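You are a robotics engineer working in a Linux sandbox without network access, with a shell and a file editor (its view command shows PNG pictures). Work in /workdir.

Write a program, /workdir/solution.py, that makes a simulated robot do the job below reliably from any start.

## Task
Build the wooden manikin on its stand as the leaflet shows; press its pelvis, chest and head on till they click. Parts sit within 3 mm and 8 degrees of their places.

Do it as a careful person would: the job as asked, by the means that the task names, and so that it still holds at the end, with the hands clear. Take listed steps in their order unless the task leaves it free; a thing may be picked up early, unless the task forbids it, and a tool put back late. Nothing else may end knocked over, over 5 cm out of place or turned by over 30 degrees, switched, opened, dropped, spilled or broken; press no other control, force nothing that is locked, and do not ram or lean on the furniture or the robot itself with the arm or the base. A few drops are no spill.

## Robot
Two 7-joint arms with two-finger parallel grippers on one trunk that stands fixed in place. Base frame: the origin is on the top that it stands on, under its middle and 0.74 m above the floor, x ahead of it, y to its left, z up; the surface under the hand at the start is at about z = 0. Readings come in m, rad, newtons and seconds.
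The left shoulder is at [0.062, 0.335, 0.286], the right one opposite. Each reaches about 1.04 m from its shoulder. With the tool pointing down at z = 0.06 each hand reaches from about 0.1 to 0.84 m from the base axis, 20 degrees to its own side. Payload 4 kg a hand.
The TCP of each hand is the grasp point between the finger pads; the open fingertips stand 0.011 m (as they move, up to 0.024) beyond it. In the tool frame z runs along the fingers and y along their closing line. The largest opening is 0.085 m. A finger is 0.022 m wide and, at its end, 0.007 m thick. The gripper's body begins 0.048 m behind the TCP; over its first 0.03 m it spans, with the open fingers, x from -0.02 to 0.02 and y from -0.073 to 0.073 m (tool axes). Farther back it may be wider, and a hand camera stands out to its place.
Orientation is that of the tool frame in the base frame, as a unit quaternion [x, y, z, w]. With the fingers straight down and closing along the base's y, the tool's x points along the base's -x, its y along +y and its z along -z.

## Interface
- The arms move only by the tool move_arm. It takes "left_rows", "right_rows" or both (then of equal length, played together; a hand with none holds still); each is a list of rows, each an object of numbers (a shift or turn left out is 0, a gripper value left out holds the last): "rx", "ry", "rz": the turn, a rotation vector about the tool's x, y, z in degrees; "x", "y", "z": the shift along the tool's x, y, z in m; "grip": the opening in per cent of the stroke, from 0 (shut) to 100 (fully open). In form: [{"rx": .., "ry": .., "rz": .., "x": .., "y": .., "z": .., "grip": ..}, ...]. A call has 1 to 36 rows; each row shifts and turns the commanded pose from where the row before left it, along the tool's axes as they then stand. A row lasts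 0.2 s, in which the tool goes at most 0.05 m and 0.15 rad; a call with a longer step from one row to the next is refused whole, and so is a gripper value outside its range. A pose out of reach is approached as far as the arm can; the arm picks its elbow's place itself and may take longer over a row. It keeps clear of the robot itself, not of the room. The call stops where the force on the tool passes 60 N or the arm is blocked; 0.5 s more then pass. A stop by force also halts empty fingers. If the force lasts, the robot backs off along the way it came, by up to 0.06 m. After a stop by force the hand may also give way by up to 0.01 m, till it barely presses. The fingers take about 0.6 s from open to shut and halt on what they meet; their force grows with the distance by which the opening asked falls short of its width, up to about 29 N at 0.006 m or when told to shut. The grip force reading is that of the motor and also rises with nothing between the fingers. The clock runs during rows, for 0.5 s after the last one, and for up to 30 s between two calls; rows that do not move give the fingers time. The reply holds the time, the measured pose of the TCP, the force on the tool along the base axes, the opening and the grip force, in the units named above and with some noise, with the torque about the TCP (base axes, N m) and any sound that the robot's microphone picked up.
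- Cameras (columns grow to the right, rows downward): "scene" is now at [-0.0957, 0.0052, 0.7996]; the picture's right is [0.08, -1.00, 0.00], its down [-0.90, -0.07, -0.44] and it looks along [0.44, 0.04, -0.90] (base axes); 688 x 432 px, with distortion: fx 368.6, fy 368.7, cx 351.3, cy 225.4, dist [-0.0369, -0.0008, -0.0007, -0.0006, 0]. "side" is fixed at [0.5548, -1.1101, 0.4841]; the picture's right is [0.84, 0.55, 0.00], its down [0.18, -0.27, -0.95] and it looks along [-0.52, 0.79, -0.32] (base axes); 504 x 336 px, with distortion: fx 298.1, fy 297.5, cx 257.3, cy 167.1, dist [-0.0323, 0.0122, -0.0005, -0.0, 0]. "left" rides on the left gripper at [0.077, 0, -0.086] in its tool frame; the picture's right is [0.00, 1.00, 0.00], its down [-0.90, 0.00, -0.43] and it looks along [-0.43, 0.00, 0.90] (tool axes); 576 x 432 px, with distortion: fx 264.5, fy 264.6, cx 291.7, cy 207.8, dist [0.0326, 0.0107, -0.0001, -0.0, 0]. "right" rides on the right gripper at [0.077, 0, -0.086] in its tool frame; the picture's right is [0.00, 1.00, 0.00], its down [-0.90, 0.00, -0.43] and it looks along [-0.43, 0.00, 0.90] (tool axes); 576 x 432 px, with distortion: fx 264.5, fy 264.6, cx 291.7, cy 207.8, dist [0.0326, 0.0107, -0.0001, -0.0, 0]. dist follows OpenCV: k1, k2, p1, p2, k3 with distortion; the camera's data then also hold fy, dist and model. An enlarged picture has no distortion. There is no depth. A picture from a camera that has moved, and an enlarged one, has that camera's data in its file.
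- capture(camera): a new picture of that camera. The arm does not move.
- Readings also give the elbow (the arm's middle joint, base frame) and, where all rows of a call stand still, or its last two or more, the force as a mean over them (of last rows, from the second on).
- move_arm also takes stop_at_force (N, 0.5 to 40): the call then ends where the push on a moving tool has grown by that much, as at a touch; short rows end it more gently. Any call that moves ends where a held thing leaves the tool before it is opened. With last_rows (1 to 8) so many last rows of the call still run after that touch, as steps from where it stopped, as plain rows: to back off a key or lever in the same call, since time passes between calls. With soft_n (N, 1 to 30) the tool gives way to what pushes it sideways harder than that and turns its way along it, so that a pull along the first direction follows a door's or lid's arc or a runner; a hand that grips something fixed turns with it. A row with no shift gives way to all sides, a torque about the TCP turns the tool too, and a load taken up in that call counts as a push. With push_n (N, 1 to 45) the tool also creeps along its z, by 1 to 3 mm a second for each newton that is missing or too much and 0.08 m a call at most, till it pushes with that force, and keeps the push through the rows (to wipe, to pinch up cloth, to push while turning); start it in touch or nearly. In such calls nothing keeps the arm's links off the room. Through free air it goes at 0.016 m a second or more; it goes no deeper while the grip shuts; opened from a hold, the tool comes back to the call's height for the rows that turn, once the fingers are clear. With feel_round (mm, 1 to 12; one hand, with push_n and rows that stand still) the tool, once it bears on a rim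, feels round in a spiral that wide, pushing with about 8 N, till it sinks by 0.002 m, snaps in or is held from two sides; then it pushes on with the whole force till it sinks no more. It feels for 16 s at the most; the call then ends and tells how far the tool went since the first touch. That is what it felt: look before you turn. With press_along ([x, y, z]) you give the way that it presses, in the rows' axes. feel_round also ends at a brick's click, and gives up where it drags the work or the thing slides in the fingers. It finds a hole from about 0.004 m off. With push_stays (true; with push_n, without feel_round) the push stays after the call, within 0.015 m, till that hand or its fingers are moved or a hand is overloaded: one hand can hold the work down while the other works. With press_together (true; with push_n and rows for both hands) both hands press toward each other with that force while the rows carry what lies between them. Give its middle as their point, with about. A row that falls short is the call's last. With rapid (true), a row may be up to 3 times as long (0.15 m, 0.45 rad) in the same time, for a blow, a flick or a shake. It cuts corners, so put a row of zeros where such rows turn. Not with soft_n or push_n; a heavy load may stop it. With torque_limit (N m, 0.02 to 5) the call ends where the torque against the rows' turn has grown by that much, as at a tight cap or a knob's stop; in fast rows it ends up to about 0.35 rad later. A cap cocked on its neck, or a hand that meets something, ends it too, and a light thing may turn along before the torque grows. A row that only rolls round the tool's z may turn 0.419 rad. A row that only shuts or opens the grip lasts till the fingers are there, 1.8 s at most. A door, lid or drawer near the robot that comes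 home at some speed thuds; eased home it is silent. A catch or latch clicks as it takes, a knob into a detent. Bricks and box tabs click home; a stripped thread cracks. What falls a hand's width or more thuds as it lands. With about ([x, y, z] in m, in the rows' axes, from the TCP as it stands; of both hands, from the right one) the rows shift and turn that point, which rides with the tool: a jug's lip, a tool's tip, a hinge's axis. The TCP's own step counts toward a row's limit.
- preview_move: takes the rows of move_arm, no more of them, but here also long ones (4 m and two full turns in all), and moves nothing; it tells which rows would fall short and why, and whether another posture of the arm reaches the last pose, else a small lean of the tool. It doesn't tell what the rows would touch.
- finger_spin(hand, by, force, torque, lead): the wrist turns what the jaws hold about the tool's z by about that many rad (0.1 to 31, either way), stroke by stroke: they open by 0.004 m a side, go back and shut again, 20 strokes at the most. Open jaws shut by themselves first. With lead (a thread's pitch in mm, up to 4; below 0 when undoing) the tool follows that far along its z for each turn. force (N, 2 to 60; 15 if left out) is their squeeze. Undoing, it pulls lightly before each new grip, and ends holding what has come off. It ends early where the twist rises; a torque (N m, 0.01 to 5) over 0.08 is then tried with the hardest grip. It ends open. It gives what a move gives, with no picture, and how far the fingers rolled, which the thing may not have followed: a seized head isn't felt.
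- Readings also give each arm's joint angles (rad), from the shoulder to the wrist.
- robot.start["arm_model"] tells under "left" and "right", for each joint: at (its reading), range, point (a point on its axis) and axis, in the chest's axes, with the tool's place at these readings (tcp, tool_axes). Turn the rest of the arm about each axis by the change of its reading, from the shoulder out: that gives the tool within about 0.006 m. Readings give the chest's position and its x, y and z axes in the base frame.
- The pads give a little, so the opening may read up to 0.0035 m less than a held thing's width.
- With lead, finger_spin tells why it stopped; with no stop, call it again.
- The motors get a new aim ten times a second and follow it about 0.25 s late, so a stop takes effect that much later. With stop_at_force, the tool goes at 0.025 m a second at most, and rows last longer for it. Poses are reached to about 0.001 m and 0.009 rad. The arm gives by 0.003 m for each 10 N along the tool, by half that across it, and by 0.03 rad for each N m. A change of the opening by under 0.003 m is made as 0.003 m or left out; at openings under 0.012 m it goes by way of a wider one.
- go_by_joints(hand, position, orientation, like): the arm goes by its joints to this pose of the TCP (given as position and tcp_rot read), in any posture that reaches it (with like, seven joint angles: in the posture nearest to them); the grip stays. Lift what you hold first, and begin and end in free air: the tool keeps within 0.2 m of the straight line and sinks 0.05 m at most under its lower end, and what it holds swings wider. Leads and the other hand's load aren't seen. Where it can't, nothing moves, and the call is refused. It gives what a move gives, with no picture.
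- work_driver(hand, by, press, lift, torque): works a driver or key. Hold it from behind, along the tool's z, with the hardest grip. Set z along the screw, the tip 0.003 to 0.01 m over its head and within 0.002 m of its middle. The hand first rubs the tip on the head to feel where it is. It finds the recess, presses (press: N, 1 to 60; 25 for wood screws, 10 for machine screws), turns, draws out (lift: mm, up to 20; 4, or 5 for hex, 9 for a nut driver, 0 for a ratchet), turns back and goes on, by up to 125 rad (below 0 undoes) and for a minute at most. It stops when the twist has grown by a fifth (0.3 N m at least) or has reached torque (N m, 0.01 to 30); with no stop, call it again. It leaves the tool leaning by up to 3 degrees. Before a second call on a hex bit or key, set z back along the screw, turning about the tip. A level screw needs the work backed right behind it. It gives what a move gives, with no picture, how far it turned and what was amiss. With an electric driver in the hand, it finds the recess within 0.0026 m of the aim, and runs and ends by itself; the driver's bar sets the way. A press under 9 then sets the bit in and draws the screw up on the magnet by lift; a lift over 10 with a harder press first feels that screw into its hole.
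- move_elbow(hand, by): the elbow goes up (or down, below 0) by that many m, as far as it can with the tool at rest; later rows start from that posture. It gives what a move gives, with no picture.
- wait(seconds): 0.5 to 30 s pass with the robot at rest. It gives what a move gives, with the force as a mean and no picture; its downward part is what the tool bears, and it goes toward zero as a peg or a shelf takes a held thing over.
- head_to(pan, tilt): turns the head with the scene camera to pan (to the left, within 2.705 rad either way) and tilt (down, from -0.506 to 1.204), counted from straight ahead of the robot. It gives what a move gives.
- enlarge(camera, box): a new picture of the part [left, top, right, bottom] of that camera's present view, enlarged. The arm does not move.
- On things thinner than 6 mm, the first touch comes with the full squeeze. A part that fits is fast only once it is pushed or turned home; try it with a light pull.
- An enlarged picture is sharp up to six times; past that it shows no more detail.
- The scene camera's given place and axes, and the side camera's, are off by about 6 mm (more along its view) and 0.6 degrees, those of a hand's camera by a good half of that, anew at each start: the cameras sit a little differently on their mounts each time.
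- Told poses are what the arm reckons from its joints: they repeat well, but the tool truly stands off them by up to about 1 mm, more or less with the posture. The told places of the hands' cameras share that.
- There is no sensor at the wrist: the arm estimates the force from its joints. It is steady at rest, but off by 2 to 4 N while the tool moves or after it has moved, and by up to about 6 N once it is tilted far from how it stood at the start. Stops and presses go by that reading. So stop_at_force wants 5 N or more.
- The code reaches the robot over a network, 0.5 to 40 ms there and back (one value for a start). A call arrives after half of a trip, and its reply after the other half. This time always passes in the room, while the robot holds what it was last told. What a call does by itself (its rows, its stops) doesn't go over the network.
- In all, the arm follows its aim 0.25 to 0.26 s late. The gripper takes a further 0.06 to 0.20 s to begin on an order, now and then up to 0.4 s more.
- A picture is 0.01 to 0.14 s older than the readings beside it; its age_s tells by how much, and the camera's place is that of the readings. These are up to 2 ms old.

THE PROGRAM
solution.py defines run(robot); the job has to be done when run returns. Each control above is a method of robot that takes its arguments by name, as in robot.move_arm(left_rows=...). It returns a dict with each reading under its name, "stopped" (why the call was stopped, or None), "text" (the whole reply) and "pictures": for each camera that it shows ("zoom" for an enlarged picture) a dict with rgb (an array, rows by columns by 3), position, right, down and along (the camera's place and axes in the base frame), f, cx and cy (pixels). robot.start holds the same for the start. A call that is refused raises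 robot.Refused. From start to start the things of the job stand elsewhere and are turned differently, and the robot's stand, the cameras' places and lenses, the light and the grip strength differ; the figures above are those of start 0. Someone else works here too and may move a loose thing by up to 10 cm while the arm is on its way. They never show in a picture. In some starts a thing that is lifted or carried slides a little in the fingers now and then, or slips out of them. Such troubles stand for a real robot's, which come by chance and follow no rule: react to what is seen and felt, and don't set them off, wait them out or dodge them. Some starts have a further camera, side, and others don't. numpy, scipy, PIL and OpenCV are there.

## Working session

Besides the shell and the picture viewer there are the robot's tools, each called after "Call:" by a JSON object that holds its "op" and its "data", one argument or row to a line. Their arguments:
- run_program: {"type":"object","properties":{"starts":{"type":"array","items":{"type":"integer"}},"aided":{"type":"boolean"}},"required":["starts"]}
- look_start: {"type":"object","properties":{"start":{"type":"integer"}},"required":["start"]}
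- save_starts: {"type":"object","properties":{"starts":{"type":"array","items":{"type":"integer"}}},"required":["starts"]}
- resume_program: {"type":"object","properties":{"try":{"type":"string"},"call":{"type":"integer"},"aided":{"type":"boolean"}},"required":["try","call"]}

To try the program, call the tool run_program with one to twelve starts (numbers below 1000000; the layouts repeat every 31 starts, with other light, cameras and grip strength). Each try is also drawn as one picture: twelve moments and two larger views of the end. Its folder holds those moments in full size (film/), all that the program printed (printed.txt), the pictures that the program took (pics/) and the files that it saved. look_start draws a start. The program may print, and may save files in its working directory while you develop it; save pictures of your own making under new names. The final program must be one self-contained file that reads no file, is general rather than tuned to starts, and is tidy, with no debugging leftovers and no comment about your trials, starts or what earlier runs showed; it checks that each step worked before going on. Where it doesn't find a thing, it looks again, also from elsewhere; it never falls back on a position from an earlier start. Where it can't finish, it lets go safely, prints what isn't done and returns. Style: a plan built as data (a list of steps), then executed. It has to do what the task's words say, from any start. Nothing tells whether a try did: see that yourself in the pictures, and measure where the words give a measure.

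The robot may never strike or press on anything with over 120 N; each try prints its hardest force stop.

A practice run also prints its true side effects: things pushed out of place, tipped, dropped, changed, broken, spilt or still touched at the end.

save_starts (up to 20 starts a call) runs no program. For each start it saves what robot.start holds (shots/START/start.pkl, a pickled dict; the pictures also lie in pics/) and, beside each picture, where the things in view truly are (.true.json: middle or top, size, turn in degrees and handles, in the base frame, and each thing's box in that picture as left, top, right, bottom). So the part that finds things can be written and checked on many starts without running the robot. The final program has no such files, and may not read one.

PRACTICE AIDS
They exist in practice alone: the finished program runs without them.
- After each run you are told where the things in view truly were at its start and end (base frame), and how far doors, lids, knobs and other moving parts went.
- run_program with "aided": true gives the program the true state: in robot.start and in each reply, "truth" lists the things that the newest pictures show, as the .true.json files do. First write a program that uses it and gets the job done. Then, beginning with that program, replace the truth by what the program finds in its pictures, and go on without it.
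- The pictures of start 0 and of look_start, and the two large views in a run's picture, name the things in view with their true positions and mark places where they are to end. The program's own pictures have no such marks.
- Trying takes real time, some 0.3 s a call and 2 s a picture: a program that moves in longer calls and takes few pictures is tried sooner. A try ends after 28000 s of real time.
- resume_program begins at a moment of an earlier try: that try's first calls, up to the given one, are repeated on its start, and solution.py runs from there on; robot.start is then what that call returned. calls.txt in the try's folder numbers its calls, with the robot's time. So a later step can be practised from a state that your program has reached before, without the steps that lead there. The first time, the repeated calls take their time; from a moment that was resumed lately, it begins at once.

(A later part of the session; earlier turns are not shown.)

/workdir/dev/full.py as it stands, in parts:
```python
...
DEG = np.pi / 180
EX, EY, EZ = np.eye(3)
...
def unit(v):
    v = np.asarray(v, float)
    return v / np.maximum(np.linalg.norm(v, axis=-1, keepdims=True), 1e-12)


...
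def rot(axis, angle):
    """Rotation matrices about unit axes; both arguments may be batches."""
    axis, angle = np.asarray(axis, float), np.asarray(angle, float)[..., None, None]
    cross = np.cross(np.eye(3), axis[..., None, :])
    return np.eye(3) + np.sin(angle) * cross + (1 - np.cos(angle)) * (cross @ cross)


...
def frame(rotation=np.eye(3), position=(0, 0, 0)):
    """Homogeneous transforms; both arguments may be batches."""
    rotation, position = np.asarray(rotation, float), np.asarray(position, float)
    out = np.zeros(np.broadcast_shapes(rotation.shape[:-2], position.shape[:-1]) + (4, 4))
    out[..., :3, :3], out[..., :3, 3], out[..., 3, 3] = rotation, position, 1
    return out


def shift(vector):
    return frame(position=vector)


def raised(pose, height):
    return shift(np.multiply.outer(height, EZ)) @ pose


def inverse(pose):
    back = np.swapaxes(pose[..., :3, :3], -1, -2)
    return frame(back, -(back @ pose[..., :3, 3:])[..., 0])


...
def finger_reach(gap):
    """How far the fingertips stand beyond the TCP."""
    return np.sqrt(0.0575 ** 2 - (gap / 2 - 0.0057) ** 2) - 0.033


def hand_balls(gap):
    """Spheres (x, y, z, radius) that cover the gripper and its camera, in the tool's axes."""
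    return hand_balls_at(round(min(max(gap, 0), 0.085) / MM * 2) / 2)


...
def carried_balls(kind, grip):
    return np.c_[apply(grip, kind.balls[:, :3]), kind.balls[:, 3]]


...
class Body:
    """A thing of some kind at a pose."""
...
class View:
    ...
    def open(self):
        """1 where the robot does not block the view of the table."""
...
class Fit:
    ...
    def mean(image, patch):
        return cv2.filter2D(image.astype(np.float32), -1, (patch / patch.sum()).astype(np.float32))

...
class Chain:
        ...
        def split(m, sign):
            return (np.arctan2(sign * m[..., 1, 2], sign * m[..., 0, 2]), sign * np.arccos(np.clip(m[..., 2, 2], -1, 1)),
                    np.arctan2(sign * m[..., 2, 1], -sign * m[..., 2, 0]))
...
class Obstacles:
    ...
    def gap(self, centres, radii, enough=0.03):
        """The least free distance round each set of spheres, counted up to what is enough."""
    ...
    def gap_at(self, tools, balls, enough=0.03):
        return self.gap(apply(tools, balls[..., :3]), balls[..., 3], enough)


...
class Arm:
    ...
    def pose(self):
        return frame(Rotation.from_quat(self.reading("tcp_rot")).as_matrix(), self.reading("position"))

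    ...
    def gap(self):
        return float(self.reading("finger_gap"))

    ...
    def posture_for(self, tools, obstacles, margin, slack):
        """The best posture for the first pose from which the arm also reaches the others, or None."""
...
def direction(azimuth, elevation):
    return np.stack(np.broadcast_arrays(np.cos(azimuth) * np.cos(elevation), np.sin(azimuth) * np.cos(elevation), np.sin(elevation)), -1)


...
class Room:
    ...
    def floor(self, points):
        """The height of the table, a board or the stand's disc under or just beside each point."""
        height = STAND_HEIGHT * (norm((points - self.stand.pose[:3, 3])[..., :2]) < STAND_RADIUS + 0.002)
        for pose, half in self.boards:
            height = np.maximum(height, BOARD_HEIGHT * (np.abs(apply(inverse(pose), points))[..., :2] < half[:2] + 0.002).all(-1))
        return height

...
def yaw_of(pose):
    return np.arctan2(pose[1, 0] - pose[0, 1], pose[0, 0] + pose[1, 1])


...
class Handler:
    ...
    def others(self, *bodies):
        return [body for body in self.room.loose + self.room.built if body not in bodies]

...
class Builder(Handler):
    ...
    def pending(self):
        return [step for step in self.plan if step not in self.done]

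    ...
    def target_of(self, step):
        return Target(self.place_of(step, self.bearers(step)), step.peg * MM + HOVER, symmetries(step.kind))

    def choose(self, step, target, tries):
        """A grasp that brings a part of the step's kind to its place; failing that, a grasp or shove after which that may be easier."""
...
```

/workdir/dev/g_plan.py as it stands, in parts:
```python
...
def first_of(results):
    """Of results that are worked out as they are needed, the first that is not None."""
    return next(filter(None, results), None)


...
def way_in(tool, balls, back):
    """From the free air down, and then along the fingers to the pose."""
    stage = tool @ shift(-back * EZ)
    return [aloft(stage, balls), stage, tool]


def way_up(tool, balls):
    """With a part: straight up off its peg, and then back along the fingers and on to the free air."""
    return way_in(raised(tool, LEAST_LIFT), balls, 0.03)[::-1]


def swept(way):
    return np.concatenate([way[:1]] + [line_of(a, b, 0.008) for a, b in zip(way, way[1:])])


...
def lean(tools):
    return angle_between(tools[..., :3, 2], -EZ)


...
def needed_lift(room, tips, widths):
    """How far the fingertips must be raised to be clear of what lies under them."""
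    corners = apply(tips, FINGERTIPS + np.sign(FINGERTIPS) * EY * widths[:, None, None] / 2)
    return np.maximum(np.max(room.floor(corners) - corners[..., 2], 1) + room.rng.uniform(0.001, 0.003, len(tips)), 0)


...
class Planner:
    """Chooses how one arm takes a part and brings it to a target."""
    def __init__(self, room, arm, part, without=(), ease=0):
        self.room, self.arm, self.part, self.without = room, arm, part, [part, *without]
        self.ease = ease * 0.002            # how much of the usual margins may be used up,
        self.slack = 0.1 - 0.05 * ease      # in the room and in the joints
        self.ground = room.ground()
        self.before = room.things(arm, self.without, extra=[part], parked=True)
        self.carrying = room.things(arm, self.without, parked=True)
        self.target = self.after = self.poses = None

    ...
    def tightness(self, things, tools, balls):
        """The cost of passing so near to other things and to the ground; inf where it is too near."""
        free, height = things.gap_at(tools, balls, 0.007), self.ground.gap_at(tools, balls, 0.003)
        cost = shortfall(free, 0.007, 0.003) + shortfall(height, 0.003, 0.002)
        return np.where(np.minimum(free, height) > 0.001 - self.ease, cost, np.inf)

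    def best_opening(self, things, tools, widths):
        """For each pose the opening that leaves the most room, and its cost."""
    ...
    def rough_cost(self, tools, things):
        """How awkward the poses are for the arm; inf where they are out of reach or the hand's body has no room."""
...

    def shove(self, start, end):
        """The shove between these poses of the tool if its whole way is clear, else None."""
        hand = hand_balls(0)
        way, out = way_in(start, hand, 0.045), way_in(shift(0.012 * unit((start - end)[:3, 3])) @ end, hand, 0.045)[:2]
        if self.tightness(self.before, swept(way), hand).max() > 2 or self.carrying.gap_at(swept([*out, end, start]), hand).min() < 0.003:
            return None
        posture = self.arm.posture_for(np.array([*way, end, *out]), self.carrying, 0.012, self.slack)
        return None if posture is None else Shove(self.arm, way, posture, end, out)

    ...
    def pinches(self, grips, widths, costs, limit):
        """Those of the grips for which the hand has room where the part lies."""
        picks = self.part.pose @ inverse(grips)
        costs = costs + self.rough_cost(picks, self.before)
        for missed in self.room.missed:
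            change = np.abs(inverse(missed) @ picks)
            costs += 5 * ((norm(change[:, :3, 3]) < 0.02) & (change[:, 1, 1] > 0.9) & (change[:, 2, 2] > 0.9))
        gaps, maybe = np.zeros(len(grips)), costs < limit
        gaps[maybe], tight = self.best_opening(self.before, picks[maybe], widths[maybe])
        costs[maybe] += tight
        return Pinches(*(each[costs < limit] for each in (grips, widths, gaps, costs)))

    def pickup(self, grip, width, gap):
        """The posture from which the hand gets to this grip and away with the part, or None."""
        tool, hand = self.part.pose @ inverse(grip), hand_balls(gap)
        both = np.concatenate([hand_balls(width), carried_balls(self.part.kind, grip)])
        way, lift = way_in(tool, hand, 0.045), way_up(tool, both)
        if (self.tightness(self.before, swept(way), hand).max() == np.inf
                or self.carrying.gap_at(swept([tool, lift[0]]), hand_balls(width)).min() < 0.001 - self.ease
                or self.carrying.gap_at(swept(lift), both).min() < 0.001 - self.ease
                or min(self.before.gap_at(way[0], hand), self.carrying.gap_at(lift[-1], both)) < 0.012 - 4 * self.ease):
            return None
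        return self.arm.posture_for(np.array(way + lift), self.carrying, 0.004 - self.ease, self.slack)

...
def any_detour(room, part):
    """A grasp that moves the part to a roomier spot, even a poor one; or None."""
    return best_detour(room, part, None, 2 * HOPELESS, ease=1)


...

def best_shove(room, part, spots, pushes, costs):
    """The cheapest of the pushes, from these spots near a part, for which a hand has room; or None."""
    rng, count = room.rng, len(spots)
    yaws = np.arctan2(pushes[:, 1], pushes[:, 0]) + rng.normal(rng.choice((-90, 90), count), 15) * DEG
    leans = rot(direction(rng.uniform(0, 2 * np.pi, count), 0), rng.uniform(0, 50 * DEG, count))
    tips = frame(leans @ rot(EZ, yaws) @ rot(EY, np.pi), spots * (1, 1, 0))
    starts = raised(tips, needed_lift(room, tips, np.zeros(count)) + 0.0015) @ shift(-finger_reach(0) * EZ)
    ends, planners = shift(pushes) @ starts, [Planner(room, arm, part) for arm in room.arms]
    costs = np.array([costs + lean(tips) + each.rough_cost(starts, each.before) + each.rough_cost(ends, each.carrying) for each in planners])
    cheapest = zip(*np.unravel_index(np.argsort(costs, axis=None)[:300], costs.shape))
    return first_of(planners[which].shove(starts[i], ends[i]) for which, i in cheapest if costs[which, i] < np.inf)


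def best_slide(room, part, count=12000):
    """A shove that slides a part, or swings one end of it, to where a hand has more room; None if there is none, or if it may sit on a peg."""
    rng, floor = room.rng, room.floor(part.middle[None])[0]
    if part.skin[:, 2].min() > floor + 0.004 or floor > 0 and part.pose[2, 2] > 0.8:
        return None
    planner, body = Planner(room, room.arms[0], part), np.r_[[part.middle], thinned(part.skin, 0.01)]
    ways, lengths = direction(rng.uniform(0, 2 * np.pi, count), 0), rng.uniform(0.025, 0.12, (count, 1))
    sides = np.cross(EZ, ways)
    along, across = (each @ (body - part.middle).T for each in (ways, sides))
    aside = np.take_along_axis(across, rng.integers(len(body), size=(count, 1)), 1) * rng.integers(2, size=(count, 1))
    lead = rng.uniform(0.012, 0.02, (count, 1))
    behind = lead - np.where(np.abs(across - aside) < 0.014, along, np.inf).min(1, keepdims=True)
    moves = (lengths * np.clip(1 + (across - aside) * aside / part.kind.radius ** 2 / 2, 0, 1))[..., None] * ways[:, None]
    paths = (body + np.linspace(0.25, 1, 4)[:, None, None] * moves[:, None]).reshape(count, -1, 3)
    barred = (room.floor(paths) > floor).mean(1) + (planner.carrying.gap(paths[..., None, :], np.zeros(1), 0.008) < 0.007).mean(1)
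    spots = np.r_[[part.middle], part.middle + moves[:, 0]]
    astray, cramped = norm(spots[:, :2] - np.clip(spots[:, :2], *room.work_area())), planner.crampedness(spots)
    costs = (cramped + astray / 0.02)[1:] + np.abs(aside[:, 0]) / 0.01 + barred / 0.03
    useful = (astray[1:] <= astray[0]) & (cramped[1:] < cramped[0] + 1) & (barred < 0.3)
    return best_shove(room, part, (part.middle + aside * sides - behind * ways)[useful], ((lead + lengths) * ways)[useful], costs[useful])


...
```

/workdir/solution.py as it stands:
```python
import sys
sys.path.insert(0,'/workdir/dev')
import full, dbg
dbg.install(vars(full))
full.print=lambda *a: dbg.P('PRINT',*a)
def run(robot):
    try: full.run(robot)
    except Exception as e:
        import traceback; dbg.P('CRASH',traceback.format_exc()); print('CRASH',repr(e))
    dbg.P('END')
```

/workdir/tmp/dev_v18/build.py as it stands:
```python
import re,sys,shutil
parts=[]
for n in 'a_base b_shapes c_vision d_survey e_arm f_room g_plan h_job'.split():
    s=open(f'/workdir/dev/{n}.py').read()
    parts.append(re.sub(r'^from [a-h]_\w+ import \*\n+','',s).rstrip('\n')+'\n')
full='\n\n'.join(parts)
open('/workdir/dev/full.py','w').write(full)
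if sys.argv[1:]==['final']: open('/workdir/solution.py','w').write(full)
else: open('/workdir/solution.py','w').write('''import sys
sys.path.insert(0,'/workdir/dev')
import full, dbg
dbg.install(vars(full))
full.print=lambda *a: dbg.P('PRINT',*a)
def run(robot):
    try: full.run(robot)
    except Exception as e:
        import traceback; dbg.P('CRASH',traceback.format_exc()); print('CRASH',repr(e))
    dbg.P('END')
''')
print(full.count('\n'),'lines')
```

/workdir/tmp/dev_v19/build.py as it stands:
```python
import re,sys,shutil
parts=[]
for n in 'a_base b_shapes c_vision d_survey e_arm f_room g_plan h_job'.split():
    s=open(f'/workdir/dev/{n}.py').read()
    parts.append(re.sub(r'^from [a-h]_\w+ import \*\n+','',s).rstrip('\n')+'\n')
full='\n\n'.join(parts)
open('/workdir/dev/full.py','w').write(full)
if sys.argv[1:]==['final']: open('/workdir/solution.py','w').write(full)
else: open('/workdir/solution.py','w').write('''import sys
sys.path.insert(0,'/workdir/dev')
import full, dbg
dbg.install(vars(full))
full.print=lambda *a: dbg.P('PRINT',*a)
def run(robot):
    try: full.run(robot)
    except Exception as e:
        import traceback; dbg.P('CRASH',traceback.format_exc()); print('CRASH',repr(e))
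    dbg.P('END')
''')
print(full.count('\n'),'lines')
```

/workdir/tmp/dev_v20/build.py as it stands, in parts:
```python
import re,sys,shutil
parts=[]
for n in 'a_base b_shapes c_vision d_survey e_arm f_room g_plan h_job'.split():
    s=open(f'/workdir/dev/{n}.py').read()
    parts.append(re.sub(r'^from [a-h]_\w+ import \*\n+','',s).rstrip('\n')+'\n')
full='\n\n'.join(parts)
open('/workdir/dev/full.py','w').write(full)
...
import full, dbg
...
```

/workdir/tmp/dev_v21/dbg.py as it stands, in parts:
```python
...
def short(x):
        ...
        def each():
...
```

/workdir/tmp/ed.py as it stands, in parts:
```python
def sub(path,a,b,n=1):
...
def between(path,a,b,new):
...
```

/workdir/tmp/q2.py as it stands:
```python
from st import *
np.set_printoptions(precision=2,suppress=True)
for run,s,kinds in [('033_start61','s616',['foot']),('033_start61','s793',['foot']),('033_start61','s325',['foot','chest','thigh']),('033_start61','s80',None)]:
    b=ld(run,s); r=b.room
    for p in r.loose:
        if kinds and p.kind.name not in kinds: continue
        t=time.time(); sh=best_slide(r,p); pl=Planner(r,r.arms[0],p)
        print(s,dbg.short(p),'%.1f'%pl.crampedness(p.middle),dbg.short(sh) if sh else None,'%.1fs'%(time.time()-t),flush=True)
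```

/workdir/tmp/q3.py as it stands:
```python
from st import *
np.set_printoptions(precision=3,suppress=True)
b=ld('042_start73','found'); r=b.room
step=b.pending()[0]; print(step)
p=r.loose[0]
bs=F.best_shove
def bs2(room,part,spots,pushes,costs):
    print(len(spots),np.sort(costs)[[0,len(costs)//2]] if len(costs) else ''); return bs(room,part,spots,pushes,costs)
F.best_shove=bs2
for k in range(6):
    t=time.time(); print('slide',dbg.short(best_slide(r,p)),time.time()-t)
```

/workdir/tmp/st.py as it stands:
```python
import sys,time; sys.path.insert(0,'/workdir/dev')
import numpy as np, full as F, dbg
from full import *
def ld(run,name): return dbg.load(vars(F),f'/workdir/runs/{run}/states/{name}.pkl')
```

View /workdir/tmp/m.png

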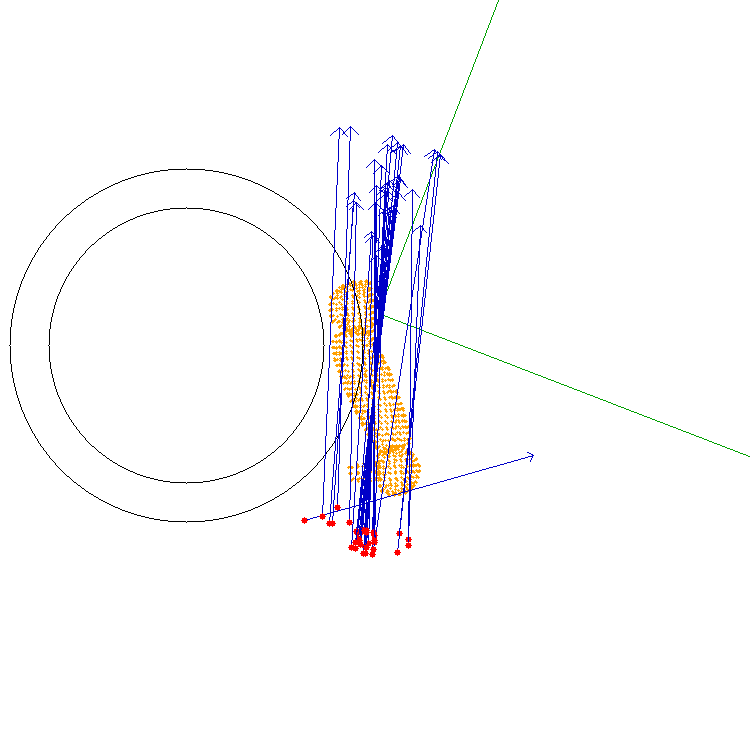

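```bash
cd /workdir/tmp && cat > q5.py <<'X'
from st import *
np.set_printoptions(precision=3,suppress=True)
b=ld('042_start73','found'); r=b.room; rng=r.rng
p=r.loose[0]; part=p; room=r
count=60000
spots=np.c_[rng.uniform(0.095,0.125,count),rng.uniform(-0.405,-0.375,count),np.zeros(count)]
pushes=unit(np.array([0.131,-0.377,0])+rng.normal(0,0.004,(count,3))*(1,1,0)-spots)*0.04
yaws = rng.uniform(0,2*np.pi,count)
leans = rot(direction(rng.uniform(0, 2 * np.pi, count), 0), rng.uniform(0, 60 * DEG, count))
tips = frame(leans @ rot(EZ, yaws) @ rot(EY, np.pi), spots * (1, 1, 0))
starts = raised(tips, needed_lift(room, tips, np.zeros(count)) + 0.0015) @ shift(-finger_reach(0) * EZ)
ends=shift(pushes) @ starts
for ease in (0,1):
  for arm in r.arms:
    pl=Planner(room,arm,part,ease=ease)
    c=pl.rough_cost(starts,pl.before); i=np.flatnonzero(c<np.inf); print(ease,arm.hand,'reach',len(i))
    t=pl.tightness(pl.before,starts[i],hand_balls(0)); i=i[t<2]; print('tight',len(i),(t<np.inf).sum())
    ok=[j for j in i[:60] if pl.shove(starts[j],ends[j])]; print('ok',len(ok))
    for j in ok[:5]: print(spots[j],pushes[j],starts[j][:3,2],starts[j][:3,1])
X
time python q5.py
```

```text
0 left reach 1357
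tight 578 645
ok 8
[ 0.111 -0.386  0.   ] [0.04  0.006 0.   ] [-0.642 -0.327 -0.693] [-0.163 -0.825  0.541]
[ 0.124 -0.391  0.   ] [0.017 0.036 0.   ] [-0.58  -0.193 -0.792] [ 0.198 -0.976  0.093]
[ 0.112 -0.397  0.   ] [0.03  0.026 0.   ] [-0.515 -0.256 -0.818] [ 0.782  0.251 -0.571]
[ 0.118 -0.379  0.   ] [0.037 0.014 0.   ] [-0.585 -0.251 -0.771] [ 0.602  0.503 -0.62 ]
[ 0.12  -0.397  0.   ] [0.011 0.038 0.   ] [-0.518 -0.185 -0.835] [ 0.049 -0.981  0.187]
0 right reach 1509
tight 1061 1121
ok 19
[ 0.11  -0.387  0.   ] [0.037 0.014 0.   ] [-0.73  -0.007 -0.684] [ 0.417  0.787 -0.454]
[ 0.12 -0.38  0.  ] [0.04  0.006 0.   ] [-0.658  0.054 -0.751] [-0.347 -0.907  0.239]
[ 0.108 -0.405  0.   ] [0.024 0.032 0.   ] [-0.669 -0.    -0.743] [ 0.673  0.423 -0.606]
[ 0.122 -0.38   0.   ] [0.038 0.013 0.   ] [-0.672  0.006 -0.74 ] [ 0.659  0.459 -0.596]
[ 0.113 -0.404  0.   ] [0.017 0.036 0.   ] [-0.626  0.059 -0.778] [-0.068 -0.997 -0.021]
1 left reach 1602
tight 615 806
ok 6
[ 0.111 -0.386  0.   ] [0.04  0.006 0.   ] [-0.642 -0.327 -0.693] [-0.163 -0.825  0.541]
[ 0.124 -0.391  0.   ] [0.017 0.036 0.   ] [-0.58  -0.193 -0.792] [ 0.198 -0.976  0.093]
[ 0.112 -0.397  0.   ] [0.03  0.026 0.   ] [-0.515 -0.256 -0.818] [ 0.782  0.251 -0.571]
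[ 0.118 -0.379  0.   ] [0.037 0.014 0.   ] [-0.585 -0.251 -0.771] [ 0.602  0.503 -0.62 ]
[ 0.12  -0.397  0.   ] [0.011 0.038 0.   ] [-0.518 -0.185 -0.835] [ 0.049 -0.981  0.187]
1 right reach 1773
tight 1203 1420
ok 18
[ 0.11  -0.387  0.   ] [0.037 0.014 0.   ] [-0.73  -0.007 -0.684] [ 0.417  0.787 -0.454]
[ 0.117 -0.393  0.   ] [0.031 0.025 0.   ] [-0.575  0.151 -0.804] [0.102 0.988 0.113]
[ 0.12 -0.38  0.  ] [0.04  0.006 0.   ] [-0.658  0.054 -0.751] [-0.347 -0.907  0.239]
[ 0.111 -0.386  0.   ] [0.04  0.006 0.   ] [-0.642 -0.327 -0.693] [-0.163 -0.825  0.541]
[ 0.108 -0.405  0.   ] [0.024 0.032 0.   ] [-0.669 -0.    -0.743] [ 0.673  0.423 -0.606]
real	0m6.642s
user	0m7.633s
sys	0m0.660s
```

```bash
cd /workdir/tmp && for d in $(ls -d dev_v* | sort -V); do echo "$d: $(grep -h 'self.before = ' $d/g_plan.py | tr -s ' ') || $(grep -h 'bodies = \[body for body in self.loose' $d/f_room.py | tr -s ' ')"; done; grep -h -o "w[0-9.]* gap[0-9.]*" ../runs/03[0-7]_*/log.txt | awk '{w=substr($1,2); g=substr($2,4); printf "%.0f\n", g-w}' | sort | uniq -c
```

```text
dev_v15:  self.before = room.things(arm, without=[part, instead_of], extra=[part], parked=True) ||  bodies = [body for body in self.loose + self.built + list(extra) if body not in without]
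dev_v16:  self.before = room.things(arm, without=[part, instead_of], extra=[part], parked=True) ||  bodies = [body for body in self.loose + self.built + list(extra) if body not in without]
dev_v17:  self.before = room.things(arm, without=[part, instead_of], extra=[part], parked=True) ||  bodies = [body for body in self.loose + self.built + list(extra) if body not in without]
dev_v18:  self.before = room.things(arm, self.without, extra=[part], parked=True) ||  bodies = [body for body in self.loose + self.built + list(extra) if body not in without]
dev_v19:  self.before = room.things(arm, self.without, extra=[part], parked=True) ||  bodies = [body for body in self.loose + self.built + list(extra) if body not in without]
dev_v20:  self.before = room.things(arm, self.without, extra=[part], parked=True) ||  bodies = [body for body in self.loose + self.built + list(extra) if body not in without]
dev_v21:  self.before = room.things(arm, self.without, extra=[part], parked=True) ||  bodies = [body for body in self.loose + self.built + list(extra) if body not in without]
     82 14
    336 5
     35 9
```

```bash
cd /workdir && ls -d runs/0[23]*_start* | wc -l; cat runs/0[23][0-9]_start*/printed.txt | grep -i "^Trouble" | sed -E "s/^Trouble at '[^']*': //; s/(foot|shin|thigh|pelvis|waist|chest|head|upper arm|forearm)/X/; s/(left|right) (hand|arm)/H/g; s/row [0-9]+/row N/" | cut -c1-90 | sort | uniq -c | sort -rn | head -30; grep -h "!!" runs/0[23][0-9]_start*/log.txt | sed -E 's/^ *[0-9]+ c[0-9]+ +//; s/(foot|shin|thigh|pelvis|waist|chest|head|upper arm|forearm)/X/; s/(left|right) (hand|arm)/H/g; s/row [0-9]+/row N/' | cut -c1-90 | sort | uniq -c | sort -rn | head -20
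```

```text
83
     10 no X is to be seen.
      4 the X does not lie as it seemed to.
      3 the H was stopped on its way: stopped (H): the held thing left the tool; the commanded pos
      2 the H was stopped: stopped in row N (H): the held thing left the tool; the commanded pose 
      1 the X did not stay as it was set down.
      1 the H falls short of its goal.
     33 !! Trouble no X is to be seen
     24 !! Trouble the H was stopped on its way: stopped (H): the held thing left the tool; the co
     20 !! Trouble the H was stopped: stopped in row N (H): the held thing left the tool; the comm
     16 !! Trouble the fingers did not close on the X
     16 !! Trouble no hand can take the X
     11 !! Trouble the H was stopped: None
      8 !! Trouble there is no place to set the X down
      8 !! Trouble the X did not stay as it was set down
      7 !! Trouble the X is no longer where it was
      7 !! NoWay the H has no free way
      6 !! Trouble the fingers met something beside the X
      4 !! Trouble the X has left the fingers
      3 !! Trouble the X does not lie as it seemed to
      3 !! Trouble the H falls short of its goal
      1 !! Trouble the X or its peg is not where it should be
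      1 !! Trouble the X does not go on its peg
      1 !! Trouble the X cannot be brought to its place as it is held
      1 !! Trouble the H was stopped: stopped in row N (H): the arm was blocked (hand on something
```

```bash
cd /workdir && grep -H "!! Trouble the fingers" runs/0[23][0-9]_start*/log.txt | sed -E 's/runs\///; s/\/log.txt: *[0-9]+//' | tr -s ' '; for f in $(grep -l "fingers met something" runs/0[23][0-9]_start*/log.txt); do echo $f; grep -B6 "fingers met something" $f | grep -E "pick|fit|move_arm" | cut -c1-200; done
```

```text
020_start11 c711 !! Trouble the fingers did not close on the upper arm
020_start13 c793 !! Trouble the fingers did not close on the upper arm
020_start13 c844 !! Trouble the fingers did not close on the upper arm
020_start13 c950 !! Trouble the fingers did not close on the upper arm
020_start13 c997 !! Trouble the fingers did not close on the upper arm
022_start11 c10 !! Trouble the fingers met something beside the upper arm
022_start11 c60 !! Trouble the fingers met something beside the upper arm
022_start11 c112 !! Trouble the fingers met something beside the upper arm
022_start11 c161 !! Trouble the fingers met something beside the upper arm
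022_start11 c210 !! Trouble the fingers did not close on the upper arm
022_start11 c258 !! Trouble the fingers met something beside the upper arm
022_start11 c328 !! Trouble the fingers met something beside the upper arm
026_start19 c139 !! Trouble the fingers did not close on the foot
027_start22 c202 !! Trouble the fingers did not close on the foot
028_start22 c267 !! Trouble the fingers did not close on the upper arm
029_start36 c876 !! Trouble the fingers did not close on the upper arm
033_start61 c149 !! Trouble the fingers did not close on the foot
033_start61 c466 !! Trouble the fingers did not close on the foot
033_start61 c755 !! Trouble the fingers did not close on the foot
033_start65 c79 !! Trouble the fingers did not close on the foot
033_start67 c1266 !! Trouble the fingers did not close on the upper arm
035_start61 c293 !! Trouble the fingers did not close on the foot
runs/022_start11/log.txt
  263 c0     pick G(right upper arm@[ 146.09 -343.19   15.86] w17.5 gap22.5 cost8.0 z[ 0.04 -0.78 -0.62] rise8)
  268 c8      fit1 pick upper arm d[-0.1 -0.2  0.1] r[ 0.7 -1.2 -0. ] 133-12/152,104-17/129 a0.87 
  268 c10       > move_arm right {'stop_at_force': 8} None [] pos [ 135.1 -294.7   50. ] F [-1.   3.7 -3.5]
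  305 c49    pick G(left upper arm@[ 146.01 -342.95   15.83] w17.5 gap22.5 cost7.0 z[ 0.02 -0.79 -0.62] rise8)
  311 c58     fit13 pick upper arm d[0.3 0.6 0.2] r[ 0.8 -1.9  0.1] 135-13/152,105-17/129 a0.87 
  312 c60       > move_arm left {'stop_at_force': 8} None [] pos [ 136.4 -295.1   49.2] F [-1.2  3.1  1.2]
  346 c101   pick G(left upper arm@[ 146.2  -342.67   15.92] w17.6 gap26.6 cost8.5 z[-0.09 -0.74 -0.67] rise8)
  353 c110    fit25 pick upper arm d[-0.   0.1  0.3] r[ 1.  -1.7 -0.2] 195-5/201,192-2/194 a0.97 
  353 c112      > move_arm left {'stop_at_force': 8} None [] pos [ 141.  -298.4   45.6] F [1.2 3.2 1.9]
  392 c150   pick G(right upper arm@[ 145.93 -342.83   15.77] w17.5 gap26.5 cost6.7 z[-0.05 -0.88 -0.47] rise8)
  402 c159    fit37 pick upper arm d[ 0.5 -0.6  0.6] r[ 0.8 -1.4  0.2] 123-1/125,165-1/168 a0.97 
  402 c161      > move_arm right {'stop_at_force': 8} None [] pos [ 137.9 -292.6   44.7] F [-0.7  2.2 -3.3]
  490 c247   pick G(left upper arm@[ 129.8  -352.94   14.65] w17.7 gap22.7 cost6.2 z[-0.23 -0.53 -0.81] rise8)
  495 c256    fit62 pick upper arm d[0.1 0.8 0.5] r[ 0.4 -0.  -0.1] 155-2/158,133-0/133 a0.97 
  496 c258      > move_arm left {'stop_at_force': 8} None [] pos [ 144.3 -318.9   46.7] F [-1.5  1.9  0.3]
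  554 c319    fit77 set_down forearm d[-0.5  0.3  1. ] r[0.1 0.  0.6] 90-21/111,93-6/99 a0.85 
  557 c319   pick G(left upper arm@[ 129.87 -352.9    13.91] w16.1 gap21.1 cost5.5 z[-0.51 -0.27 -0.82] rise8)
  562 c326    fit78 pick upper arm d[ 0.6 -0.1  1.4] r[ 0.1 -0.  -0. ] 181-0/183,143-14/161 a0.94 
  562 c328      > move_arm left {'stop_at_force': 8} None [] pos [ 144.9 -345.3   40.6] F [0.  1.2 0. ]
```

```bash
cd /workdir/tmp && python - <<'X'
from ed import *
g='../dev/g_plan.py'
sub(g,'''        self.before = room.things(arm, self.without, extra=[part], parked=True)
        self.carrying = room.things(arm, self.without, parked=True)
        self.target = self.after = self.poses = None

    def toward(self, target):
        self.target, self.poses = target, target.pose @ target.turns
        self.after = self.room.things(self.arm, self.without, extra=[Body(self.part.kind, target.pose)], parked=True)
        return self
''','''        self.others = room.things(arm, self.without, parked=True)
        self.target = self.after = self.poses = None

    def things_with(self, pose):
        """The other things, and the part itself at a pose."""
        return self.room.things(self.arm, self.without, extra=[Body(self.part.kind, pose)], parked=True)

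    @cached_property
    def before(self):
        return self.things_with(self.part.pose)

    def toward(self, target):
        self.target, self.poses, self.after = target, target.pose @ target.turns, self.things_with(target.pose)
        return self
''')
s=open(g).read()
s=s.replace('.carrying','.others')
for a in ('self.rough_cost(picks, self.before)','self.best_opening(self.before, picks','if (self.tightness(self.before, swept(way), hand).max() == np.inf','min(self.before.gap_at(way[0], hand)'):
    assert s.count(a)==1,a; s=s.replace(a,a.replace('before','others'))
open(g,'w').write(s)
between(g,'def best_shove(','def best_slide','''def best_shove(room, part, spots, pushes, costs, count=20000):
    """The cheapest of the pushes, from these spots near a part, for which a hand has room; or None."""
    rng, drawn = room.rng, np.resize(np.argsort(costs)[:count // 4], count * bool(len(costs)))
    spots, pushes, costs, askew = spots[drawn], pushes[drawn], costs[drawn], rng.laplace(0, 25 * DEG, len(drawn))
    yaws = np.arctan2(pushes[:, 1], pushes[:, 0]) + rng.choice((-90, 90), len(drawn)) * DEG + askew
    leans = rot(direction(rng.uniform(0, 2 * np.pi, len(drawn)), 0), rng.uniform(0, 55 * DEG, len(drawn)))
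    tips = frame(leans @ rot(EZ, yaws) @ rot(EY, np.pi), spots * (1, 1, 0))
    starts = raised(tips, needed_lift(room, tips, np.zeros(len(tips))) + 0.0015) @ shift(-finger_reach(0) * EZ)
    ends, planners = shift(pushes) @ starts, [Planner(room, arm, part) for arm in room.arms]
    costs = costs + lean(tips) + 2 * np.abs(askew) + [each.shove_cost(starts, ends) for each in planners]
    cheapest = zip(*np.unravel_index(np.argsort(costs, axis=None)[:300], costs.shape))
    return first_of(planners[which].shove(starts[i], ends[i]) for which, i in cheapest if costs[which, i] < np.inf)


''')
sub(g,'''    def shove(self, start, end):
''','''    def shove_cost(self, starts, ends):
        """How awkward the pushes between these poses of the tool are; inf for those that have no room at either end."""
        cost = self.rough_cost(starts, self.before) + self.rough_cost(ends, self.others)
        for things, tools in ((self.before, starts), (self.others, ends)):
            maybe = np.flatnonzero(cost < np.inf)
            if len(maybe):
                cost[maybe[things.gap_at(tools[maybe], hand_balls(0), 0.004) < 0.003]] = np.inf
        return cost

    def shove(self, start, end):
''')
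sub(g,'rng.uniform(0.012, 0.02, (count, 1))','rng.uniform(0.01, 0.03, (count, 1))')
X
python ../dev/build.py; time python q3.py; time python q2.py
```

```text
2516 lines
put on the right upper arm
766 [14.956 23.271]
slide  2.283627986907959
685 [14.86  23.168]
slide  2.0851287841796875
730 [15.07  22.967]
slide  2.1156938076019287
706 [14.77  22.763]
slide  1.9531993865966797
686 [15.089 23.446]
slide  1.9786322116851807
731 [15.149 23.043]
slide  1.9075863361358643
s616 foot@[ 72.61 234.2    6.02] 17.8 S(right [ 54.21 240.73  30.77] -> [122.5  160.48  30.77] z[-0.35  0.61 -0.71]) 2.6s
s793 foot@[ 70.64 235.6    6.05] 18.2 S(right [ 56.47 241.31  30.7 ] -> [108.47 189.14  30.7 ] z[-0.3   0.66 -0.69]) 2.4s
s325 chest@[ 92.01 112.33  14.74] 2.5 S(right [ 62.51 159.36  29.26] -> [117.13  66.4   29.26] z[-0.18 -0.1  -0.98]) 7.3s
s325 thigh@[361.23 213.45  35.25] 0.8 S(left [385.87 174.15  31.66] -> [348.58 221.4   31.66] z[-0.09  0.45 -0.89]) 6.4s
s325 thigh@[ 83.82 508.84  34.62] 3.3 S(left [ 57.3  494.09  28.89] -> [ 96.91 584.95  28.89] z[ 0.62 -0.48 -0.62]) 2.5s
s325 foot@[400.77 237.05   6.51] 5.0 S(right [403.91 268.88  27.87] -> [392.97 151.09  27.87] z[-0.01  0.01 -1.  ]) 5.6s
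s325 foot@[ 61.96 215.62   5.02] 13.7 S(right [ 34.96 235.13  31.84] -> [ 95.38 166.75  31.84] z[ 0.15  0.29 -0.95]) 3.2s
s80 chest@[ 92.22 112.46  15.49] 2.4 S(right [ 60.34 156.26  30.92] -> [134.31  69.51  30.92] z[-0.22 -0.   -0.97]) 7.0s
s80 pelvis@[360.99 666.13  11.66] 1.5 S(left [342.07 618.76  29.21] -> [368.49 686.64  29.21] z[ 0.01 -0.04 -1.  ]) 4.5s
s80 head@[344.86 365.38  13.62] 0.7 S(left [354.77 319.1   30.32] -> [337.01 459.42  30.32] z[-0.19  0.18 -0.96]) 3.8s
s80 thigh@[361.18 213.82  35.19] 0.7 S(left [392.53 182.74  31.59] -> [348.35 220.22  31.59] z[-0.14  0.3  -0.94]) 6.7s
s80 thigh@[ 84.03 509.36  35.27] 3.2 S(left [ 54.72 490.49  30.74] -> [ 97.22 558.38  30.74] z[ 0.46 -0.42 -0.78]) 2.5s
s80 waist@[212.34 647.56  22.67] 0.2 None 0.0s
s80 upper arm@[183.22 212.96  21.25] 4.4 None 0.0s
s80 upper arm@[268.15 583.4   21.22] 0.1 None 0.0s
s80 shin@[352.04 259.99  34.94] 0.4 S(left [372.56 301.94  29.51] -> [343.61 246.65  29.51] z[-0.12 -0.34 -0.93]) 6.2s
s80 shin@[294.86 679.75  49.61] 0.0 None 0.0s
s80 foot@[ 90.76 248.46  16.07] 20.0 S(right [ 65.   213.56  29.78] -> [179.07 296.29  29.78] z[-0.13  0.58 -0.81]) 2.3s
s80 foot@[328.7  524.77  14.84] 0.4 S(left [325.8  573.58  41.14] -> [329.25 517.94  41.14] z[-0. -0. -1.]) 3.4s
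s80 forearm@[229.18 178.09  51.74] 0.2 None 0.0s
s80 forearm@[228.78 108.12  51.35] 0.0 None 0.0s
real	0m13.262s
user	0m13.541s
sys	0m2.065s

real	1m7.259s
user	1m10.507s
sys	0m6.952s
```

```bash
cd /workdir/tmp && python - <<'X'
from ed import *
g='../dev/g_plan.py'
between(g,'    paths = (body + np.linspace','    spots = np.r_[[part.middle]','''    paths = body + np.linspace(0, 1, 5)[:, None, None, None] * moves
    blocked = (room.floor(paths.reshape(-1, 3)) > floor) | (planner.others.gap(paths.reshape(-1, 1, 3), np.zeros(1), 0.008) < 0.007)
    blocked = blocked.reshape(paths.shape[:-1])
    barred = (blocked[1:].any(0) & ~blocked[0]).mean(1)
''')
sub(g,'(barred < 0.3)','(barred < 0.15)')
sub(g,'best_slide(room, part, count=12000)','best_slide(room, part, count=10000)')
X
python ../dev/build.py; time python q3.py
```

```text
2518 lines
put on the right upper arm
949 [ 5.842 17.32 ]
slide S(right [ 128.193 -394.953   29.15 ] -> [ 162.811 -356.359   29.15 ] z[-0.75  -0.26  -0.608]) 2.452697515487671
990 [ 5.854 17.584]
slide S(right [ 109.259 -396.545   31.26 ] -> [ 158.185 -362.776   31.26 ] z[-0.661  0.133 -0.739]) 1.9275472164154053
998 [ 5.703 17.472]
slide S(right [ 125.504 -398.35    31.108] -> [ 163.401 -365.006   31.108] z[-0.751 -0.033 -0.66 ]) 1.8860363960266113
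919 [ 5.674 17.463]
slide  1.7916874885559082
969 [ 6.294 17.394]
slide S(right [ 124.81  -397.712   32.128] -> [ 162.653 -362.344   32.128] z[-0.675 -0.076 -0.734]) 1.9328675270080566
972 [ 5.998 17.506]
slide S(left [ 131.699 -387.244   31.023] -> [ 155.388 -353.739   31.023] z[-0.612 -0.273 -0.742]) 1.7531237602233887
real	0m12.627s
user	0m14.785s
sys	0m1.781s
```

```bash
cd /workdir && tmp/res.sh 042_start73 found && cat solution.py | tail -12
```

```text
2518 lines
dbg.install(vars(full))
full.print=lambda *a: dbg.P('PRINT',*a)
def run(robot):
    b=dbg.load(vars(full),'/workdir/runs/042_start73/states/found.pkl',robot)
    for arm in b.room.arms: arm.aim=arm.pose
    b.room.rng.random(0)
    n=len(b.done)+99; pending=full.Builder.pending
    full.Builder.pending=lambda self: pending(self) if len(self.done)<n else []
    try: b.work()
    except Exception as e:
        import traceback; dbg.P('CRASH',traceback.format_exc()); print('CRASH',repr(e))
    dbg.P('END')
```

Call:
{"op": "resume_program", "data": {
  "try": "042_start73",
  "call": 837
}}

```text
start 73: the program ran to its end; ended at 3884 s after 862 calls; force stops 0; side effects: none; picture: runs/043_start73/film.png
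truly, at the start (base frame, m): manikin foot middle [0.394, 0.199, 0.016], turned -26.0 degrees; manikin shin middle [0.423, -0.149, 0.036], turned -176.0 degrees; manikin thigh middle [0.176, 0.313, 0.036], turned -177.0 degrees; manikin foot middle [0.404, 0.006, 0.016], turned 22.0 degrees; manikin shin middle [0.145, -0.077, 0.036], turned 106.0 degrees; manikin thigh middle [0.273, -0.379, 0.05], turned -79.0 degrees; manikin waist middle [0.144, 0.165, 0.009], turned -59.0 degrees; manikin upper arm middle [0.252, 0.313, 0.008], turned -23.0 degrees; manikin forearm middle [0.246, -0.266, 0.052], turned -111.0 degrees; manikin upper arm middle [0.147, -0.344, 0.015], turned -80.0 degrees; manikin forearm middle [0.22, -0.331, 0.052], turned -111.0 degrees; manikin pelvis middle [0.116, 0.206, 0.013], turned -42.0 degrees; manikin chest middle [0.122, -0.192, 0.017], turned 33.0 degrees; manikin head middle [0.421, -0.068, 0.014], turned 55.0 degrees; manikin leaflet middle [0.595, -0.058, 0.133], turned -87.0 degrees; peg board middle [0.283, 0.18, 0.021], turned -90.0 degrees
truly, at the end (base frame, m): manikin foot middle [0.241, -0.026, 0.026], turned -90.0 degrees; manikin shin middle [0.25, -0.026, 0.067], turned -6.0 degrees; manikin thigh middle [0.25, 0.007, 0.128], turned -76.0 degrees; manikin foot middle [0.24, 0.007, 0.026], turned -90.0 degrees; manikin shin middle [0.25, 0.007, 0.067], turned 113.0 degrees; manikin thigh middle [0.25, -0.027, 0.128], turned 52.0 degrees; manikin waist middle [0.25, -0.01, 0.198], turned 154.0 degrees; manikin upper arm middle [0.25, -0.075, 0.245], turned -90.0 degrees; manikin forearm middle [0.313, 0.179, 0.052], turned -178.0 degrees; manikin upper arm middle [0.133, -0.344, 0.009], turned -55.0 degrees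; manikin forearm middle [0.393, -0.281, 0.038], turned -117.0 degrees; manikin pelvis middle [0.25, -0.01, 0.188], turned -90.0 degrees; manikin chest middle [0.25, -0.01, 0.243], turned -90.0 degrees; manikin head middle [0.25, -0.01, 0.289], turned 84.0 degrees; acrylic pane middle [0.33, -0.68, 0.053], turned -90.0 degrees; window mount middle [0.37, -0.68, 0.053], turned -90.0 degrees
```

```bash
cd /workdir; grep -v "locate" runs/043_start73/log.txt | cut -c1-200 | grep -vE "settle|height_left|  fit" | head -90; grep -c PRINT runs/043_start73/log.txt; tail -5 runs/043_start73/log.txt | cut -c1-200
```

```text
   37 c0    put put on the right upper arm
   37 c0     choose put on the right upper arm  
   43 c0     shove S(right [ 126.84 -392.48   29.75] -> [ 189.29 -369.5    29.75] z[-0.7  -0.02 -0.71])
   54 c6        > move_arm right {'stop_at_force': 8} None [] pos [ 126.6 -392.5   29.5] F [ 0.3 -0.3  1.4]
   56 c7        > move_arm right {'stop_at_force': 12} None [] pos [ 189.7 -370.1   30. ] F [-0.8 -2.3 -0.4]
   57 c9     survey 
  102 c36    found 3 of 3 views 16 []
  102 c36    choose put on the right upper arm  
  106 c36    shove S(right [ 124.72 -389.81   31.06] -> [ 174.25 -366.4    31.06] z[-0.65  0.06 -0.76])
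  119 c42       > move_arm right {'stop_at_force': 8} None [] pos [ 124.6 -390.4   31.1] F [ 0.8 -1.7  1.7]
  121 c43       > move_arm right {'stop_at_force': 12} stopped in row 14 (right hand): the force on the tool changed by as much as was asked; the commanded pose now lies on the row's line, as far alon
  122 c45    survey 
  164 c72    found 3 of 3 views 16 []
  164 c72    choose put on the right upper arm  
  168 c72    pick G(left forearm@[ 245.54 -265.86   52.25] w14.7 gap19.7 cost1.0 z[-0.03 -0.22 -0.98] rise8)
  178 c81       > move_arm left {'stop_at_force': 8} None [] pos [ 245.9 -262.    48.3] F [-0.8  1.1  3. ]
  182 c86     check_load left
  182 c87    set_down left 
  182 c87     bring left 
  188 c89      check_load left
  191 c92       > move_arm left {'stop_at_force': 5} None [] pos [316.4 179.6  48.9] F [-1.   0.7  3.1]
  191 c92     let_go left 0.0293
  193 c97    choose put on the right upper arm  
  197 c97    shove S(left [ 134.7  -283.89   41.58] -> [ 150.83 -321.31   41.58] z[-0.49 -0.37 -0.79])
  206 c102      > move_arm left {'stop_at_force': 8} None [] pos [ 134.4 -283.4   41.2] F [-0.1  0.5  4.9]
  207 c103      > move_arm left {'stop_at_force': 12} None [] pos [ 150.8 -321.9   40.5] F [-2.1  0.4  4. ]
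  209 c105   survey 
  254 c135   found 3 of 3 views 16 []
  254 c135   choose put on the right upper arm  
  258 c135   shove S(left [ 147.71 -304.15   45.44] -> [ 163.93 -344.96   45.44] z[-0.32 -0.29 -0.9 ])
  266 c140      > move_arm left {'stop_at_force': 8} None [] pos [ 147.3 -303.9   44.5] F [-1.7  0.7  3.7]
  267 c141      > move_arm left {'stop_at_force': 12} None [] pos [ 164.2 -343.9   45. ] F [-3.   1.2  1.6]
  268 c143   survey 
  310 c176   found 3 of 3 views 16 []
  310 c176   choose put on the right upper arm  
  314 c176   shove S(left [ 138.78 -287.27   42.9 ] -> [ 155.66 -332.93   42.9 ] z[-0.4  -0.34 -0.85])
  324 c183      > move_arm left {'stop_at_force': 8} None [] pos [ 138.2 -287.3   42.4] F [-2.3  0.5  2.5]
  326 c184      > move_arm left {'stop_at_force': 12} None [] pos [ 155.1 -332.7   42.1] F [-3.9  0.8  2.7]
  327 c186   survey 
  376 c216   found 3 of 3 views 16 []
  376 c216   choose put on the right upper arm  
  380 c216    !! Trouble no hand can take the upper arm
  380 c216  PRINT Trouble at 'put on the right upper arm': no hand can take the upper arm.
  380 c216  recover
  380 c216   free_hands
  380 c216   review
  394 c221   survey 
  438 c248   found 3 of 3 views 16 []
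  438 c248  put put on the right upper arm
  438 c248   choose put on the right upper arm  
  442 c248    !! Trouble no hand can take the upper arm
  442 c248  PRINT Trouble at 'put on the right upper arm': no hand can take the upper arm.
  442 c248  recover
  442 c248   free_hands
  442 c248   review
  457 c254   survey 
  502 c284   found 3 of 3 views 16 []
  502 c284  put put on the right upper arm
  502 c284   choose put on the right upper arm  
  506 c284   shove S(left [ 143.67 -294.45   42.78] -> [ 159.88 -334.59   42.78] z[-0.62 -0.29 -0.73])
  521 c290      > move_arm left {'stop_at_force': 8} None [] pos [ 143.8 -294.    42.3] F [-1.8  1.7  2.6]
  522 c291      > move_arm left {'stop_at_force': 12} None [] pos [ 159.6 -335.    41.7] F [-2.4  2.7  2.5]
  523 c293   survey 
  571 c323   found 3 of 3 views 16 []
  571 c323   choose put on the right upper arm  
  575 c323   shove S(left [ 142.27 -295.24   41.96] -> [ 155.57 -334.76   41.96] z[-0.59 -0.34 -0.73])
  588 c328      > move_arm left {'stop_at_force': 8} None [] pos [ 141.9 -294.9   41.7] F [-0.8  1.9  3.3]
  590 c329      > move_arm left {'stop_at_force': 12} None [] pos [ 155.3 -333.6   41.9] F [-1.6  2.8  3.9]
  591 c331   survey 
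  636 c364   found 3 of 3 views 16 []
  636 c364   choose put on the right upper arm  
  640 c364   shove S(right [ 149.27 -301.61   44.59] -> [ 171.93 -353.24   44.59] z[-0.66 -0.02 -0.75])
  653 c370      > move_arm right {'stop_at_force': 8} None [] pos [ 149.2 -302.4   44.8] F [1.1 0.7 0.9]
  654 c371      > move_arm right {'stop_at_force': 12} None [] pos [ 171.5 -353.    44.8] F [-0.2 -0.8  0.2]
  655 c373   survey 
  694 c400   found 3 of 3 views 16 []
  694 c400   choose put on the right upper arm  
  698 c400   shove S(right [ 143.79 -286.76   42.79] -> [ 166.26 -334.6    42.79] z[-0.69 -0.29 -0.66])
  710 c406      > move_arm right {'stop_at_force': 8} None [] pos [ 143.6 -286.6   43.2] F [ 1.7 -1.8  0.5]
  712 c407      > move_arm right {'stop_at_force': 12} None [] pos [ 166.7 -335.5   42.8] F [-0.6 -0.6  0.8]
  713 c409   survey 
  753 c439   found 3 of 3 views 16 []
  753 c439   choose put on the right upper arm  
  757 c439   shove S(left [ 134.26 -290.42   42.51] -> [ 159.72 -337.4    42.51] z[-0.42 -0.23 -0.88])
  766 c446      > move_arm left {'stop_at_force': 8} None [] pos [ 134.  -290.4   42.3] F [-1.5  0.3  2.3]
  767 c447      > move_arm left {'stop_at_force': 12} None [] pos [ 159.  -337.    42.7] F [-3.3  2.3  2.1]
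  768 c449   survey 
  814 c482   found 3 of 3 views 16 []
  814 c482   choose put on the right upper arm  
  818 c482    !! Trouble no hand can take the upper arm
12
 1469 c860  PRINT Trouble at 'put on the right upper arm': no hand can take the upper arm.
 1469 c860  free_hands
 1469 c860  free_hands
 1481 c862  PRINT Not done: put on the right upper arm; put on the left forearm; put on the right forearm; look the figure over; take the hands away.
 1481 c862  END
```

```bash
cd /workdir/tmp && python - <<'X'
from ed import *
g='../dev/g_plan.py'
between(g,'''        tool, hand = self.part.pose @ inverse(grip), hand_balls(gap)
''','''        return self.arm.posture_for(np.array(way + lift)''','''        tool, hand, load = self.part.pose @ inverse(grip), hand_balls(gap), carried_balls(self.part.kind, grip)
        both, margin = np.concatenate([hand_balls(width), load]), 0.001 - self.ease
        way, lift = way_in(tool, hand, 0.045), way_up(tool, both)
        if (self.tightness(self.others, swept(way), hand).max() == np.inf
                or self.others.gap_at(swept([tool, *lift]), hand_balls(width)).min() < margin
                or self.others.gap_at(swept(lift), load).min() < min(margin, 1.25 * self.others.gap_at(tool, load))
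                or min(self.others.gap_at(way[0], hand), self.others.gap_at(lift[-1], both)) < 0.012 - 4 * self.ease):
            return None
''')
X
python ../dev/build.py; ls ../runs/043_start73/states | tr '\n' ' '; cat > q6.py <<'X'
from st import *
np.set_printoptions(precision=3,suppress=True)
for a in sys.argv[1:]:
    b=ld(*a.split(':')); r=b.room
    step=b.pending()[0]; p=[q for q in r.loose if q.kind is step.kind][0]; print(a,step,dbg.short(p),np.degrees(yaw_of(p.pose)))
    for k in range(3):
        t=time.time(); print(' any',dbg.short(any_detour(r,p)),'%.1f'%(time.time()-t))
    t=time.time()
    try: print(' choose',dbg.short(b.choose(step,b.target_of(step),0)))
    except Trouble as e: print(e)
    print(' %.1f'%(time.time()-t))
X
python q6.py 042_start73:found 043_start73:s248
```

```text
2518 lines
s0.pkl s216.pkl s248.pkl s284.pkl s482.pkl s516.pkl s554.pkl s587.pkl s629.pkl s663.pkl s700.pkl s744.pkl s787.pkl s823.pkl s860.pkl t216.pkl t248.pkl t482.pkl t554.pkl t629.pkl t663.pkl t700.pkl t744.pkl t787.pkl t823.pkl t860.pkl 042_start73:found put on the right upper arm upper arm@[ 124.869 -349.44     7.802] -88.80310561488635
 any  1.0
 any  0.5
 any  0.5
 choose G(left forearm@[ 245.442 -266.077   52.606] w15.0 gap20.0 cost0.8 z[-0.372 -0.162 -0.914] rise8)
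 6.9
043_start73:s248 put on the right upper arm upper arm@[ 134.367 -339.257    8.529] -50.091234045844544
 any  0.5
 any  0.4
 any  0.4
 choose S(left [ 148.408 -309.141   46.38 ] -> [ 163.467 -350.796   46.38 ] z[-0.455 -0.176 -0.873])
 4.4
```

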